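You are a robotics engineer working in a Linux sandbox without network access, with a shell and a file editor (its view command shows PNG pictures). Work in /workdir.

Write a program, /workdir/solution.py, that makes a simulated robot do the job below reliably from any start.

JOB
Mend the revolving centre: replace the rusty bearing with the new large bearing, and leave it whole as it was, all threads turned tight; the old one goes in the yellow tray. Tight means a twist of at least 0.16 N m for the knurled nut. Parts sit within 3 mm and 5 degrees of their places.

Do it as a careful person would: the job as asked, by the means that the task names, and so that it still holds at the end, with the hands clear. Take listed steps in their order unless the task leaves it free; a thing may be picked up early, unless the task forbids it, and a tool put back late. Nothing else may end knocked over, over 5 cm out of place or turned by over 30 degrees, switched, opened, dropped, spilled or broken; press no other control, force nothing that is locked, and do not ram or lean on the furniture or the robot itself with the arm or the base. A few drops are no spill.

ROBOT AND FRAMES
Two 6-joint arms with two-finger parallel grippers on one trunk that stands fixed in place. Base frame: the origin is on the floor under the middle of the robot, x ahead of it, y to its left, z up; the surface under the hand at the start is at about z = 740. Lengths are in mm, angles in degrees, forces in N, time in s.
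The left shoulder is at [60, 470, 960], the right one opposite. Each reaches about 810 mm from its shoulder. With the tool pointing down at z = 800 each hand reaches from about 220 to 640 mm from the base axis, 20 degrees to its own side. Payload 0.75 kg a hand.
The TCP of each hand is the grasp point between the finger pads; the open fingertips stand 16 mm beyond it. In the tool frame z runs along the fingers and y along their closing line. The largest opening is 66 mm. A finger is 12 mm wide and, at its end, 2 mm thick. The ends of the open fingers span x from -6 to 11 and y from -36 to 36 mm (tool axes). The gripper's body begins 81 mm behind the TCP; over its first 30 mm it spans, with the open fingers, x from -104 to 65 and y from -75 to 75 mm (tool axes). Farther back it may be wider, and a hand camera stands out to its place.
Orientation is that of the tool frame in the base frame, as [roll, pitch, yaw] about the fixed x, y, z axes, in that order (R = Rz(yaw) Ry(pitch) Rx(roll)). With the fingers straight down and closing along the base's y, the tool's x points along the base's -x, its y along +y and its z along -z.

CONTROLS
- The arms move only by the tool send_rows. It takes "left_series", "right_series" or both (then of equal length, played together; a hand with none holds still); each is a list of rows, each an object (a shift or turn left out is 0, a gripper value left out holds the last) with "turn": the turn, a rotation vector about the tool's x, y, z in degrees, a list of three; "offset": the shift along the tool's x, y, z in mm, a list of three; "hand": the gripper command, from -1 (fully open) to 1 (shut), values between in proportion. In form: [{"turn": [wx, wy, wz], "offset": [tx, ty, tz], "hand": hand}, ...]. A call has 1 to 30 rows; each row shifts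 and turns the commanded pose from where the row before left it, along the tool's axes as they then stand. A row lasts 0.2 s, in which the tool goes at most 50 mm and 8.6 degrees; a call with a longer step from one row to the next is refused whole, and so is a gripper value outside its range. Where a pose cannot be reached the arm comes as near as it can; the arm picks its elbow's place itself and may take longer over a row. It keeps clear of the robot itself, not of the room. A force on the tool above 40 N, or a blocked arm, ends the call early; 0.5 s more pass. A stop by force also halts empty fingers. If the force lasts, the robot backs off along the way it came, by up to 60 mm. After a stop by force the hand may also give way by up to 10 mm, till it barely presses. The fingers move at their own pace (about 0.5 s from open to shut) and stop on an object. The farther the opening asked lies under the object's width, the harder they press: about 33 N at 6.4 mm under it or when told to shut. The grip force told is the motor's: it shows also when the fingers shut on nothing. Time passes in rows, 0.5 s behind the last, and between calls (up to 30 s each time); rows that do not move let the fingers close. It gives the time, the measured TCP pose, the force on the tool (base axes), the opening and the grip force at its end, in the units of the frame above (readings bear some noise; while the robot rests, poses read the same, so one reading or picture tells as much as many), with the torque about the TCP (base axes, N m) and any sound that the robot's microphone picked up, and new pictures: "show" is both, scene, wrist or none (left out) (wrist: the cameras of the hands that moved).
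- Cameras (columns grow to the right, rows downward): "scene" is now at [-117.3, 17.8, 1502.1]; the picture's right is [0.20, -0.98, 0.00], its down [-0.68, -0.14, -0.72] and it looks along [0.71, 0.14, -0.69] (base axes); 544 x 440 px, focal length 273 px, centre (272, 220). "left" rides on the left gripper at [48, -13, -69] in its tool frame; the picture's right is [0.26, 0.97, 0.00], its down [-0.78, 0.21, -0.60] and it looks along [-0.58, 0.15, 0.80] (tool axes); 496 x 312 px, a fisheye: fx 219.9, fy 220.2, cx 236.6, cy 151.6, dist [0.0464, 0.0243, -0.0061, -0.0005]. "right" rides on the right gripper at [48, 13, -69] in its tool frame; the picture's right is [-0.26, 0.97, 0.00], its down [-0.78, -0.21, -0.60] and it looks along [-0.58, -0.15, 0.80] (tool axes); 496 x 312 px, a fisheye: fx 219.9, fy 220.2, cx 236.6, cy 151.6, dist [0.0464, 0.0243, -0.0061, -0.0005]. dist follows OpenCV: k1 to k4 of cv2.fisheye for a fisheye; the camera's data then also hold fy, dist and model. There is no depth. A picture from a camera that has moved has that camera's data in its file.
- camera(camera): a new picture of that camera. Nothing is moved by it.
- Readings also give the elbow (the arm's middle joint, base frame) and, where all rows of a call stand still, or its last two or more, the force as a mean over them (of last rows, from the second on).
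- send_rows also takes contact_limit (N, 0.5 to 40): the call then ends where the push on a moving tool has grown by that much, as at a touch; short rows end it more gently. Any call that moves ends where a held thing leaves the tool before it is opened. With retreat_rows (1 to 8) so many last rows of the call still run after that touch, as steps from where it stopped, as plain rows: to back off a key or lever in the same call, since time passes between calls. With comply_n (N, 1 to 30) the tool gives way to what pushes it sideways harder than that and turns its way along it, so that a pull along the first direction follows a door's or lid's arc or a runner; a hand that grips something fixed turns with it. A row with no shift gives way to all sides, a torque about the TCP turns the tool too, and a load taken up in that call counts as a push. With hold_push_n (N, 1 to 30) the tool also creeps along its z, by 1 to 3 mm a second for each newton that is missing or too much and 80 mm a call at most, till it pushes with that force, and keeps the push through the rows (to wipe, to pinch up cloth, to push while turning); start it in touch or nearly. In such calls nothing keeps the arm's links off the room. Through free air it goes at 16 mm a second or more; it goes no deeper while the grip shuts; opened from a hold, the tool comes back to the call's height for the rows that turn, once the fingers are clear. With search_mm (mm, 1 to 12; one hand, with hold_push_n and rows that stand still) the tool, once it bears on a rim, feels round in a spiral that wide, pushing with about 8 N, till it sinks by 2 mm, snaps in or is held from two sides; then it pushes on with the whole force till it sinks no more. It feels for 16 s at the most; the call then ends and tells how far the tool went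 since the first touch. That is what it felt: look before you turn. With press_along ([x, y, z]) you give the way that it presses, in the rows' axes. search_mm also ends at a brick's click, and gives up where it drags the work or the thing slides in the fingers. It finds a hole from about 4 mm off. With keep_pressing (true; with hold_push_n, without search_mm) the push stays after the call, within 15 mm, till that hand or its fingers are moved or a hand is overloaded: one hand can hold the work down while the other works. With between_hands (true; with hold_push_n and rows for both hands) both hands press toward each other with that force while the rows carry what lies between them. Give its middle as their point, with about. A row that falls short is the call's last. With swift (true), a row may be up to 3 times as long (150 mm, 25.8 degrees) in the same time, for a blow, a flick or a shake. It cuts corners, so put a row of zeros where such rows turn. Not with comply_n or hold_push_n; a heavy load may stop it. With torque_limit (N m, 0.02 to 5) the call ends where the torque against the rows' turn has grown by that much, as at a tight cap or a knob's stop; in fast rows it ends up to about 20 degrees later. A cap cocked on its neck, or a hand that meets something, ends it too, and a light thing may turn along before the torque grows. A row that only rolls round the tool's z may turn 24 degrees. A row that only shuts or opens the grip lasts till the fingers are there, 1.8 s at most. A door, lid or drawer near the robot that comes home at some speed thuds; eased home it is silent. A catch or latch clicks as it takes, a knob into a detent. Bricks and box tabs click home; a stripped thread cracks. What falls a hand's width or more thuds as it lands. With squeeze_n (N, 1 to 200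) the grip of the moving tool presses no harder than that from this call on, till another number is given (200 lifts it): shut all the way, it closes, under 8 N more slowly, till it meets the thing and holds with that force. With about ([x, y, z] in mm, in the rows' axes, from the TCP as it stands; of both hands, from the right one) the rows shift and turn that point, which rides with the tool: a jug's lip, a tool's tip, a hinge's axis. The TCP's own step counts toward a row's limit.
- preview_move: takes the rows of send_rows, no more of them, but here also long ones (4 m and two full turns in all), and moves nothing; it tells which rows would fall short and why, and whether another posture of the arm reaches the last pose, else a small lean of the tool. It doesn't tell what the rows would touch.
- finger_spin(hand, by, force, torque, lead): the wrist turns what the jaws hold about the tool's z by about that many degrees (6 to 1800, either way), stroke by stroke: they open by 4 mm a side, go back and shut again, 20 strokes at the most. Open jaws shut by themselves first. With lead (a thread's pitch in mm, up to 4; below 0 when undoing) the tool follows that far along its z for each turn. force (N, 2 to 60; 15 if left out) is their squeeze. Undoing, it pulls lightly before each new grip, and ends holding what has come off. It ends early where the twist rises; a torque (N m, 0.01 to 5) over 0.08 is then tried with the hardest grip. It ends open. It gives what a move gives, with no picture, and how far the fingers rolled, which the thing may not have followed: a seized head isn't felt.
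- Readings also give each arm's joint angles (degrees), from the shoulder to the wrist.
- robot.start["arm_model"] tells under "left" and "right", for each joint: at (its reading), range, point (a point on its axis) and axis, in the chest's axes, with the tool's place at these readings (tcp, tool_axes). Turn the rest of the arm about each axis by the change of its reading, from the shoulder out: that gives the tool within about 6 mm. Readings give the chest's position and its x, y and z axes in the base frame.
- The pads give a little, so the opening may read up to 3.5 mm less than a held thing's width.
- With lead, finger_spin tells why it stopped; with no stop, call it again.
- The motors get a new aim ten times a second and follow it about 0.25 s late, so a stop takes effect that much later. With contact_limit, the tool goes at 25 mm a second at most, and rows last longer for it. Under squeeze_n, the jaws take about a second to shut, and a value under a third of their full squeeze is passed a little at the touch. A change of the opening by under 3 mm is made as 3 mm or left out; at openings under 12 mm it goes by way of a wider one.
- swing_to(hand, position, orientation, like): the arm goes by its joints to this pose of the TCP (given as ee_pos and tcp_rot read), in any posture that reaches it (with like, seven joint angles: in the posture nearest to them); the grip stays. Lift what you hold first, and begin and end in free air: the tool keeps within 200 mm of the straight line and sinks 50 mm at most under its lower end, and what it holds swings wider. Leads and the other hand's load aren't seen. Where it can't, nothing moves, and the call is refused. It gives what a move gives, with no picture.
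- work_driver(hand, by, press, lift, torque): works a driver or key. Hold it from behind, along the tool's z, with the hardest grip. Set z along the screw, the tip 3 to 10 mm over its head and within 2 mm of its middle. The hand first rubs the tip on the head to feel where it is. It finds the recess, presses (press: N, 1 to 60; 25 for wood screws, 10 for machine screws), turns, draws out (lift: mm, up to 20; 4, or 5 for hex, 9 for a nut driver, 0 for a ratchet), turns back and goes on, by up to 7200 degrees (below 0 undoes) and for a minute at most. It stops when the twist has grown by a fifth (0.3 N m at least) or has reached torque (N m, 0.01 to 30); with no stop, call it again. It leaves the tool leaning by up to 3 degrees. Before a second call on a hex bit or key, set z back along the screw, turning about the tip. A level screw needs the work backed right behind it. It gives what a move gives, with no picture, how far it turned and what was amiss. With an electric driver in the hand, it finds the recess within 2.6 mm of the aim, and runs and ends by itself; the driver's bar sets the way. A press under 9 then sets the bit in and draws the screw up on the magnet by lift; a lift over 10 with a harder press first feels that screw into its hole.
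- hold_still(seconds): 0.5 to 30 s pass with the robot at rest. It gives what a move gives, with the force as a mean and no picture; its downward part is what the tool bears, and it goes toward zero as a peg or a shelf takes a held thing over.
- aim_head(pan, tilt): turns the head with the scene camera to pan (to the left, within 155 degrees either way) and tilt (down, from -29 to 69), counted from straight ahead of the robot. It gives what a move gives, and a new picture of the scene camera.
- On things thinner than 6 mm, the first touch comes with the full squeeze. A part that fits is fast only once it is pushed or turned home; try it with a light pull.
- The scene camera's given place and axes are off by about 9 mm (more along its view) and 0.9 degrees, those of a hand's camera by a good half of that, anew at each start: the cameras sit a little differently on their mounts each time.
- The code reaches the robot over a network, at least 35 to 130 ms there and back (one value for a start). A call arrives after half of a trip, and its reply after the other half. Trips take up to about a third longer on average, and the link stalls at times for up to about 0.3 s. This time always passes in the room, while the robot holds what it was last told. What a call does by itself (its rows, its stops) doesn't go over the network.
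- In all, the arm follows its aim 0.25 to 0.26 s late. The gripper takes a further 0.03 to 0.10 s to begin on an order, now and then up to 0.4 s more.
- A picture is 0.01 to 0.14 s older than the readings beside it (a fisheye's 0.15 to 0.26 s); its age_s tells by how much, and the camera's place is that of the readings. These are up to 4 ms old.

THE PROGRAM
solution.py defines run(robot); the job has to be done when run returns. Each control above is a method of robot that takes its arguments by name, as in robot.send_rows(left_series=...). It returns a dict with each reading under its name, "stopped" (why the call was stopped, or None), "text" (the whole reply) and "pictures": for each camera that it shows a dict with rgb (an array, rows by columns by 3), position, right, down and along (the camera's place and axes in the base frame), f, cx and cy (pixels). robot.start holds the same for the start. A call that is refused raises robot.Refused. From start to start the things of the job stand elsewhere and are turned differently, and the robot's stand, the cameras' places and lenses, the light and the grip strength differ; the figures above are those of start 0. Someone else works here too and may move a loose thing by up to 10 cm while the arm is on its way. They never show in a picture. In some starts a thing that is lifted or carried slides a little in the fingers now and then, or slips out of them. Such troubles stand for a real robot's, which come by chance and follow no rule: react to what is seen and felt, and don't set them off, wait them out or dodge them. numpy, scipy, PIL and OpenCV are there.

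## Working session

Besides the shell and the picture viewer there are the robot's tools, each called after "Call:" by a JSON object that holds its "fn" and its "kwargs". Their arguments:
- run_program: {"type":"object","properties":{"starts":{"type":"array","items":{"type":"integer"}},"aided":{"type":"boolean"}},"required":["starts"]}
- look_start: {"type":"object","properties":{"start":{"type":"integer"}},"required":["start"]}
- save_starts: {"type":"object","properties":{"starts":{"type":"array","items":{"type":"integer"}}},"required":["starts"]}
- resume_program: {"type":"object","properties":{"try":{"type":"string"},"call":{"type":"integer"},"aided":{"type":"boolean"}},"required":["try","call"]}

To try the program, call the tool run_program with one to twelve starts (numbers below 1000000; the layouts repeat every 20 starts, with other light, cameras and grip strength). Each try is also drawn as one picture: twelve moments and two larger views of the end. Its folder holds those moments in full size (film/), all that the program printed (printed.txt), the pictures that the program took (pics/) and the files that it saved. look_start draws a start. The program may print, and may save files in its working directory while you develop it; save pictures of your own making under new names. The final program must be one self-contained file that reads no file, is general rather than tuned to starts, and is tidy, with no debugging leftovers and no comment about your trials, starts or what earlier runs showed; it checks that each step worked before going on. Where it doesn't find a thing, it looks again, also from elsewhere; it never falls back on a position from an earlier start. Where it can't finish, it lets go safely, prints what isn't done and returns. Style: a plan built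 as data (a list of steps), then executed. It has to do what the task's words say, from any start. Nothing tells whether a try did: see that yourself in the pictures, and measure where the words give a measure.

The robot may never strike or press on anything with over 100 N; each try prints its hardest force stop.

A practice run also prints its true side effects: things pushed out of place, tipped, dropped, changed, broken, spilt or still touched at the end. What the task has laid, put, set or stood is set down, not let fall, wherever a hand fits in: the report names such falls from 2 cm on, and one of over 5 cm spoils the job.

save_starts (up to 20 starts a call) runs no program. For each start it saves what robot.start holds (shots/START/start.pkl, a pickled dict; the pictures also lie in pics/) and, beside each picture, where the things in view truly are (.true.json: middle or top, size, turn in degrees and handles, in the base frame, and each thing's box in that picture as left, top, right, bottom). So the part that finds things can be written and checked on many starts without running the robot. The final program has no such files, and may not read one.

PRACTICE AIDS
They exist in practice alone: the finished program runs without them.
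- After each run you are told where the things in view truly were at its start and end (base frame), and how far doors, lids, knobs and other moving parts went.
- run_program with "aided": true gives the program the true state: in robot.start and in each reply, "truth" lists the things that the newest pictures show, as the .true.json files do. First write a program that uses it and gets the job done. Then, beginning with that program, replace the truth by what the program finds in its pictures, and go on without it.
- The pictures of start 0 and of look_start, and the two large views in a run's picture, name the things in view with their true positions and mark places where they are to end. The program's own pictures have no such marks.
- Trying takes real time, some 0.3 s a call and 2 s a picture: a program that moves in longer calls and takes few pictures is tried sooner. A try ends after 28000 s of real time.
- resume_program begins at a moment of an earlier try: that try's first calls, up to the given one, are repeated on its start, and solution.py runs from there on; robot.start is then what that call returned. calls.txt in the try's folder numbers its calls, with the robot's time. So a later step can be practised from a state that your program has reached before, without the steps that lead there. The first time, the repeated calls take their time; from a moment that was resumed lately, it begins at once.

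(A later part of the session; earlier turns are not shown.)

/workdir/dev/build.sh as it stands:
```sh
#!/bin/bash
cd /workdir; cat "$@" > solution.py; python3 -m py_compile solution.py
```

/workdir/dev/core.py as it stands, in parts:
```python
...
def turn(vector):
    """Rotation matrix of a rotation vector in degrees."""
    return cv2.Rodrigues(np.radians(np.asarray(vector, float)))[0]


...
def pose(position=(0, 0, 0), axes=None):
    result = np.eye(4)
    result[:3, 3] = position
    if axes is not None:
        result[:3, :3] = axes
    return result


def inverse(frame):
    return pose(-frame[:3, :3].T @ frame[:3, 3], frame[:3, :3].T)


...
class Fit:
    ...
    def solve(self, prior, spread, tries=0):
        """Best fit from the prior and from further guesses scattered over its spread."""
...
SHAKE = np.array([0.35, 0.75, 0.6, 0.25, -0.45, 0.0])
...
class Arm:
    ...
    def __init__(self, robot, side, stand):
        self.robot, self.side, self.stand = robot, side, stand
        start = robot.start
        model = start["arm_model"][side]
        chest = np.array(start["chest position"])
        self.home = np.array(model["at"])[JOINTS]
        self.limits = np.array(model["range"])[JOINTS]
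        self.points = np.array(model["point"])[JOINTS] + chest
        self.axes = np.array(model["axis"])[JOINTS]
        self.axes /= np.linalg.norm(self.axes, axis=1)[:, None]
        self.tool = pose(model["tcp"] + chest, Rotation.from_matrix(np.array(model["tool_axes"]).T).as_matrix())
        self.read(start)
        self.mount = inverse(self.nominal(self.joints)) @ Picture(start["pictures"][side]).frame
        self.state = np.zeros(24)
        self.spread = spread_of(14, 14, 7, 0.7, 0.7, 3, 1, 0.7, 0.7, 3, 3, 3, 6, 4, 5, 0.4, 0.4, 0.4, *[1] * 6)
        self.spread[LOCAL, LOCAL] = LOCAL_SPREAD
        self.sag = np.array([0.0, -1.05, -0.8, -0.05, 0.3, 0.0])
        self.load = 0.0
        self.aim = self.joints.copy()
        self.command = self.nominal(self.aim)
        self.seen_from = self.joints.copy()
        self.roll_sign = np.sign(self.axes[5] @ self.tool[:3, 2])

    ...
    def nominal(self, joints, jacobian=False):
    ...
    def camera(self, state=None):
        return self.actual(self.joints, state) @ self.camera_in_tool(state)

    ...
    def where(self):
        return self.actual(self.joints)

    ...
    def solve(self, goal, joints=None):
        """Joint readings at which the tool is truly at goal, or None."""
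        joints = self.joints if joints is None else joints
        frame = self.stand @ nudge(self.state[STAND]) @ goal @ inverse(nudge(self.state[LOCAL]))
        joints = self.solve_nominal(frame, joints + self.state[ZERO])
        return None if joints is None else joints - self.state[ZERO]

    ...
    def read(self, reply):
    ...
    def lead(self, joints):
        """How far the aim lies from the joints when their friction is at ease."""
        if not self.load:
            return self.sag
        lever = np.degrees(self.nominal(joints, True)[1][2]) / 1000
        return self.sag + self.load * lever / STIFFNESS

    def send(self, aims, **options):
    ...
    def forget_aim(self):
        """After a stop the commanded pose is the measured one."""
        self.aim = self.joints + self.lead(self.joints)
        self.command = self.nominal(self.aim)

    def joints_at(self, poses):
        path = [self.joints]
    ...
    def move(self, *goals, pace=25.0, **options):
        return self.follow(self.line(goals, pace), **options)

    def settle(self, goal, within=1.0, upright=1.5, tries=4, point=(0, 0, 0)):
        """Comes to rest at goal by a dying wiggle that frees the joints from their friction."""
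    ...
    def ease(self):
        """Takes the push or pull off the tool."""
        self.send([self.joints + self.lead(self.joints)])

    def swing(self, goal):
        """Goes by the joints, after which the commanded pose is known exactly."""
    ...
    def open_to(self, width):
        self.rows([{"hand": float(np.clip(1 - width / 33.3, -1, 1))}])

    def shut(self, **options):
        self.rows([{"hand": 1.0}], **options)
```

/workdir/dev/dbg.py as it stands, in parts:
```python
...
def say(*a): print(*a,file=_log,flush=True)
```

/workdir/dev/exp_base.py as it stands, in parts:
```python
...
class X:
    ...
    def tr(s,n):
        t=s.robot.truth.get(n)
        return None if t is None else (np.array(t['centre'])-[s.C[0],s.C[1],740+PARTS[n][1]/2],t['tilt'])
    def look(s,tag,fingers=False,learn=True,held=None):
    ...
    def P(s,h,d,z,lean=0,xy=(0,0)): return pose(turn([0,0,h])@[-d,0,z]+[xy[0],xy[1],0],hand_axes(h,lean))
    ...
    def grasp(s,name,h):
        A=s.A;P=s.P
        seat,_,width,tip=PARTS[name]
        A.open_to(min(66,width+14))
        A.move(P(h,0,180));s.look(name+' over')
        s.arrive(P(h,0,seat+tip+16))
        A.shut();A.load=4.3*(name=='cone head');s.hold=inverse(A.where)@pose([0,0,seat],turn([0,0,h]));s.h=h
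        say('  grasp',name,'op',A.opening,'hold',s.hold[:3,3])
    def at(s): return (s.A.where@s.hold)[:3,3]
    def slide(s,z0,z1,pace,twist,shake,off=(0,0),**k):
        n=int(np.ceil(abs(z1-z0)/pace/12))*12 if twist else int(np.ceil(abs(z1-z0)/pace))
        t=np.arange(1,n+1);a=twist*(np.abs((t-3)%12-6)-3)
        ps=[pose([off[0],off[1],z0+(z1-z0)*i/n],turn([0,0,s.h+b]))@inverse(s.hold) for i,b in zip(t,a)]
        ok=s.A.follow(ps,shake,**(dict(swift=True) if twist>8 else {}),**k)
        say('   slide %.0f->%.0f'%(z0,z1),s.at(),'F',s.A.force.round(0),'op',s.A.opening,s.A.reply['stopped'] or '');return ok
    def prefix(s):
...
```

```bash
cd /workdir; d=$(ls -d runs/011*); sed -n '/PREFIX/,$p' $d/log.txt | sed 's/array//; s/  */ /g' | cut -c1-330
```

```text
PREFIX 150 [-0.06 -1.12 -0.63 0.05 0.15 -0.12]
 arrive [-0.79 -1.16 -0.78] [ 0.09 -0.8 -1.24] 4 tilt 0.06
 grasp small bearing op 30.6 hold [-0.5 -0.07 17.25]
98 [-0.12 -0.03 93.15] [ 2. -1. -4.] (([ 0. , 0. , 92.5]), 0)
101 [-0.27 0.02 93.29] [ 2. -2. -8.] (([ 0. , 0. , 92.5]), 0)
104 [-0.19 0.16 93.2 ] [ 3. -3. -11.] (([ 0. , 0. , 92.5]), 0)
107 [-0.44 0.39 93.37] [ 4. -4. -14.] (([ 0. , 0. , 92.5]), 0)
110 [-0.65 0.44 93.58] [ 5. -4. -17.] (([ 0. , 0. , 92.5]), 0)
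113 [-0.87 0.53 94.33] [ 6. -5. -19.] (([ 0. , 0. , 92.5]), 0)
116 [-1.74 1.17 95.97] [ 5. -4. -19.] (([ 0. , 0. , 92.5]), 0)
110 [-1.49 1.02 95.8 ] [ 6. -5. -13.] (([ 0. , 0. , 92.5]), 0)
104 [-1.26 0.89 95.54] [ 4. -3. -4.] (([ 0. , 0. , 92.5]), 0)
98 [-1.23 0.91 95.36] [ 1. -0. 2.] (([ 0. , 0. , 92.5]), 0)
92 [-1.1 0.91 95.12] [-2. 2. 8.] (([ 0. , 0. , 92.5]), 0)
89 [-0.65 0.73 94.93] [-3. 3. 11.] (([ 0. , 0. , 92.5]), 0)
86 [-0.6 0.75 94.78] [-6. 5. 12.] (([ 0. , 0. , 92.5]), 0)
83 [-0.31 0.51 94.6 ] [-6. 5. 15.] (([ 0. , 0. , 92.5]), 0)
80 [-0.33 0.52 94.45] [-9. 8. 15.] (([ 0. , 0. , 92.5]), 0)
 slide 93->146 [ 0.53 0.72 140.49] F [ 4. -3. -1.] op 30.4 
 lifted [ 0.41 0.78 140.01] (([ 2. , 0. , 137.5]), 1)
 slide 146->125 [ 1.33 0.79 128.81] F [-1. 1. -0.] op 30.4 
search [ 0.6 -0.4 121.01] [-4.29 3.29 8.08] (([ 2. , -1. , 118.5]), 13) ["left joints allow a turn about the tool's z of: [170.0, -170.0]", 'the left tool went since the first touch: [-0.5, -0.7, -1.5]', 'stopped in row 3 (left hand): it sank and bears again, or is held from two sides; the commanded pose is now the measured one'
push8 [ 0.85 -0.55 120.5 ] [-4.3 2.4 8. ] (([ 2. , -1. , 118.5]), 13) ["left joints allow a turn about the tool's z of: [170.0, -170.0]"] 3.099999999999966
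push25 [ 2.46 -1.57 117.91] [-7.46 6.44 18. ] (([ 2. , -1. , 118.5]), 13) ["left joints allow a turn about the tool's z of: [170.0, -170.0]"] 1.6999999999999886
after [ 2.47 -1.68 117.85] [-9.52 7.98 22.07]
opened [ 4.13 -3.42 100.02]
(([ 1. , -1. , 117.5]), 19)
up [ -1.56 1.01 168.67]
 arrive [-0.22 -0.44 -1.75] [0.42 0.22 0.47] 3 tilt 0.06
 grasp small bearing op 25.3 hold [-0.47 -0.06 15.66]
 slide 93->146 [ 0.79 0.06 144.9 ] F [ 4. -2. -0.] op 25.3 
 lifted [ 0.16 0.75 144.9 ] (([ 1. , 0. , 169.5]), 18)
 slide 146->125 [ -1.75 -0.84 128.47] F [-0. -0. -0.] op 25.3 
search [ 7.17 -12. 92.84] [-0.09 2.18 6.65] (([ 9. , -15. , 119.5]), 60) ["left joints allow a turn about the tool's z of: [180.0, -170.0]", 'the left tool went since the first touch: [4.0, -8.8, -17.9]', 'stopped in row 3 (left hand): it sank and bears again, or is held from two sides; the commanded pose is now the measured one
push8 [ 13.12 -13.18 77.85] [-4.7 3.2 9.9] (([ 14. , -16. , 104.5]), 59) ["left joints allow a turn about the tool's z of: [180.0, -170.0]"] 3.1000000000000227
push25 [ 13.74 -13.55 77.28] [-9.19 7.53 20.56] (([ 14. , -16. , 104.5]), 59) ["left joints allow a turn about the tool's z of: [180.0, -170.0]"] 1.6999999999999886
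after [ 13.82 -13.7 77.3 ] [-12.09 9.65 25.9 ]
opened [ 7.18 -21.55 76.83]
(([ 14. , -84. , -0.5]), 180)
up [ 0.59 4.87 146.39]
 arrive [-1.01 -0.88 -1.86] [-0.16 -0.05 -1.44] 1 tilt 0.14
 grasp small bearing op 14.7 hold [ 0.09 -0.18 17.44]
 slide 93->146 [-9.12 20.84 99.77] F [-2. 1. -0.] op 0.0 stopped in row 20 (left hand): the held thing left the tool; the commanded pose is now the measured one
 lifted [-8.73 20.42 99.72] (([ 14. , -84. , -0.5]), 180)
```

```bash
cd /workdir
python3 - <<'E'
s=open('dev/core.py').read()
s=s.replace('''        self.aim = self.joints.copy()
        self.command = self.nominal(self.aim)

    def joints_at''','''        self.aim = self.joints + self.lead(self.joints)
        self.command = self.nominal(self.aim)

    def joints_at''')
open('dev/core.py','w').write(s)
E
cat > dev/exp7.py <<'E'
    def txt(s): return [l[:90] for l in s.A.reply['text'].split('\n') if not l.startswith(('right','chest','head','left_','clock','truth','left joints'))][:4]
    def G(s,z,off=(0,0),a=0): return pose([off[0],off[1],z],turn([0,0,s.h+a]))@inverse(s.hold)
    def rep(s,tag,n):
        s.robot.camera(camera='left');say(tag,s.at(),s.A.force.round(0),s.tr(n),s.txt() or '')
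    def relevel(s,n):
        A=s.A;A.move(s.P(s.hd,0,175),s.P(s.hd,0,175,xy=(0,210)),s.P(s.hd,0,30,xy=(0,210)));A.move(s.P(s.hd,0,10,xy=(0,210)),pace=3);A.ease();A.open_to(40);A.shut()
        s.hold=inverse(A.where)@pose([*A.where[:2,3],0],turn([0,0,s.h]));A.move(s.P(s.hd,0,175,xy=(0,210)),s.P(s.hd,0,165));s.look('x',held=n)
        s.hold=inverse(A.where)@pose(s.tr(n)[0]*[1,1,0]+[0,0,s.at()[2]],turn([0,0,s.h]));say('relevel',s.hold[:3,3])
    def peck(s,z0,z1,off,radius,shake,twist):
        A=s.A;aims=[]
        for i in range(29):
            z=z0+(z1-z0)*min(1,(i+1)/8);r=radius*np.clip((i-6)/20,0,1);an=i*2*np.pi/9
            q=A.solve(s.G(z,np.array(off)+r*np.array([np.cos(an),np.sin(an)]),twist*(abs((i-2)%12-6)-3)))
            aims.append(q+A.lead(q)+shake*SHAKE*np.cos(np.pi/2*i)*min(1,(28-i)/4))
        A.send(aims)
    def main(s):
        s.prefix();A=s.A;n='small bearing'
        s.grasp(n,s.hd);s.slide(93,128,1.5,20,0);s.rep('up',n)
        ex=turn([0,0,s.h])[:2,0]
        for m,d in (('own0',0),('own0',.8),('own0',1.4),('own0',-2),('own',2),('own',-2),('hp',2),('hp',-2)):
            off=ex*d;e=A.settle(s.G(126,off),.7,point=s.hold[:3,3]);say('--',m,d,e,A.settled)
            if m=='own0': s.peck(126,117,off,0,1.3,8)
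            if m=='own': s.peck(126,117,off,2.5,1.3,8)
            if m=='hp':
                rows=[];p=np.zeros(2)
                for i in range(30):
                    r=5*min(1,i/24);q=r*np.array([np.cos(i*.7),np.sin(i*.7)])*(i<29);rows.append({'offset':[*(q-p),0]});p=q
                A.rows(rows,hold_push_n=2);A.forget_aim()
            s.rep('   ',n)
            s.slide(s.at()[2],128,1.5,20,0)
            if m=='hp': s.slide(128,150,4,0,0);A.swing(s.G(160));A.move(s.G(146));A.settle(s.G(146));s.slide(146,127,2,0,0)
            if s.tr(n)[1]>4: s.slide(128,150,2,0,0);s.relevel(n);A.settle(s.G(146));s.slide(146,127,2,0,0)
        A.settle(s.G(126),.7,point=s.hold[:3,3]);s.peck(126,117,(0,0),2,1.3,8);s.rep('last',n)
        z=117
        for z1 in (110,104,98,93,88,83,78,72):
            s.slide(z,z1,1,20,0);s.rep('seat',n);z=z1
        A.ease();A.open_to(46);s.rep('open',n)
E
dev/build.sh dev/core.py dev/dbg.py dev/exp_base.py dev/exp7.py
```

```text
(no output)
```

Call:
{"fn": "resume_program", "kwargs": {"try": "010_start1", "call": 150, "aided": true}}

```text
start 1: the program ran to its end; ended at 596 s after 113 calls; force stops 0; side effects: none; picture: runs/012_start1/film.png
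truly, at the start (base frame, mm): large bearing middle [531.0, 57.0, 745.0], turned 49.0 degrees; cone head middle [480.0, 140.0, 829.0], turned -90.0 degrees; flanged collar middle [480.0, 140.0, 852.0], turned -90.0 degrees; knurled nut middle [480.0, 140.0, 871.0], turned -90.0 degrees; scrap tray top [386.0, 19.0, 744.0], turned -157.0 degrees; yellow tray middle [386.0, 19.0, 752.0], turned -157.0 degrees
truly, at the end (base frame, mm): large bearing middle [531.0, 57.0, 745.0], turned 49.0 degrees; brass spacer middle [480.0, 140.0, 825.0], turned -90.0 degrees; small bearing middle [480.0, 140.0, 837.0], turned -96.0 degrees; cone head middle [343.0, 277.0, 764.0], turned -90.0 degrees; flanged collar middle [418.0, 267.0, 751.0], turned -91.0 degrees; knurled nut middle [482.0, 267.0, 747.0], turned -98.0 degrees; rusty bearing middle [480.0, 140.0, 813.0], turned -90.0 degrees; scrap tray top [386.0, 19.0, 744.0], turned -157.0 degrees; yellow tray middle [386.0, 19.0, 752.0], turned -157.0 degrees; leaflet middle [731.0, 257.0, 873.0], turned -96.0 degrees
```

```bash
cd /workdir; d=$(ls -d runs/012*); sed -n '/PREFIX/,$p' $d/log.txt | grep -v ' slide' | sed 's/array//; s/  */ /g' | cut -c1-200
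```

```text
PREFIX 150 [-0.06 -1.12 -0.63 0.05 0.15 -0.12]
 arrive [-0.53 -1.23 -0.72] [ 0.22 0.54 -1.49] 4 tilt 0.11
 grasp small bearing op 30.6 hold [ 0.41 -0.19 17.46]
up [ -1.37 0.9 110.67] [ 8. -6. -12.] (([ 0. , 0. , 109.5]), 1) 
-- own0 0 [ 2.53 -1.87 12.49] 4
 [ -2.14 1.56 120.49] [ 1. -1. -7.] (([ 0. , 0. , 116.5]), 1) 
-- own0 0.8 [ 0.17 -0.8 -2.52] 4
 [ 0.16 -0.02 121.77] [-4. 3. -1.] (([ 2. , -1. , 118.5]), 12) 
relevel [-1.07 -0.17 23.04]
-- own0 1.4 [0.03 0.53 1.2 ] 3
 [ 2.12 -2.06 120.17] [-0. 0. 2.] (([ 2. , -2. , 122.5]), 2) 
-- own0 -2 [-0.12 -0.14 -0.92] 2
 [ -1.59 0.06 117.78] [-0. -1. -1.] (([ -1. , 0. , 120.5]), 1) 
-- own 2 [-0.53 -0.27 0.89] 4
 [ 1.82 -2.56 122.15] [-0. 1. 2.] (([ 2. , -2. , 123.5]), 1) 
-- own -2 [0.5 0.06 1.23] 4
 [ 0.01 -0.39 122.01] [-0. 0. 0.] (([ 0. , 0. , 124.5]), 1) 
-- hp 2 [ 0.99 -0.29 1.12] 4
 [ 1.06 -0.48 119.49] [-4. 3. -1.] (([ 1. , -1. , 121.5]), 0) 
-- hp -2 [-0.09 0.25 0.65] 1
 [ -0.25 -0.01 115.95] [-1. 1. -2.] (([ 0. , 0. , 118.5]), 0) 
last [ 1.35 -1.35 119.73] [ 2. -2. 1.] (([ 2. , -1. , 121.5]), 1) 
seat [ 0.18 -0.29 113.16] [2. 0. 4.] (([ 0. , 0. , 115.5]), 1) 
seat [ 0.07 -0.2 108.73] [-1. 2. 6.] (([ 0. , 0. , 111.5]), 1) 
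seat [ 0.08 -0.04 103.39] [0. 0. 5.] (([ 0. , 0. , 105.5]), 1) 
seat [-0.04 -0.41 98.25] [-1. 2. 3.] (([ 0. , 0. , 100.5]), 1) 
seat [-0.05 -0.16 93.02] [-1. 2. 3.] (([ 0. , 0. , 95.5]), 1) 
seat [ 0.09 -0.16 89.59] [-2. 3. 6.] (([ 0. , 0. , 92.5]), 0) 
seat [ 0.76 -0.9 87.73] [-4. 4. 8.] (([ 0. , 0. , 92.5]), 0) 
seat [ 1.07 -1.14 85.45] [-2. 3. 11.] (([ 0. , 0. , 92.5]), 0) 
open [ 0.89 -0.71 85.79] [ 2. -1. -1.] (([ 0. , 0. , 92.5]), 0) 
```

```bash
cd /workdir; ls; ls dev; wc -l dev/*.py
```

```text
__pycache__
dev
pics
runs
shots
solution.py
start0
an1.py
an2.py
an3.py
an4.py
an5.py
build.sh
cal_finger.py
cal_stand.py
cam.py
core.py
core_v1.py
dbg.py
exp1.py
exp2.py
exp3.py
exp4.py
exp5.py
exp6.py
exp7.py
exp_base.py
fit.py
kin.py
mont.py
plot.py
resume.txt
standfit.pkl
    21 dev/an1.py
    27 dev/an2.py
    28 dev/an3.py
     7 dev/an4.py
    14 dev/an5.py
    62 dev/cal_finger.py
    92 dev/cal_stand.py
    36 dev/cam.py
   655 dev/core.py
   656 dev/core_v1.py
    36 dev/dbg.py
    40 dev/exp1.py
    58 dev/exp2.py
    77 dev/exp3.py
    87 dev/exp4.py
    24 dev/exp5.py
   117 dev/exp6.py
    37 dev/exp7.py
   109 dev/exp_base.py
    37 dev/fit.py
    29 dev/kin.py
    20 dev/mont.py
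    17 dev/plot.py
  2286 total
```

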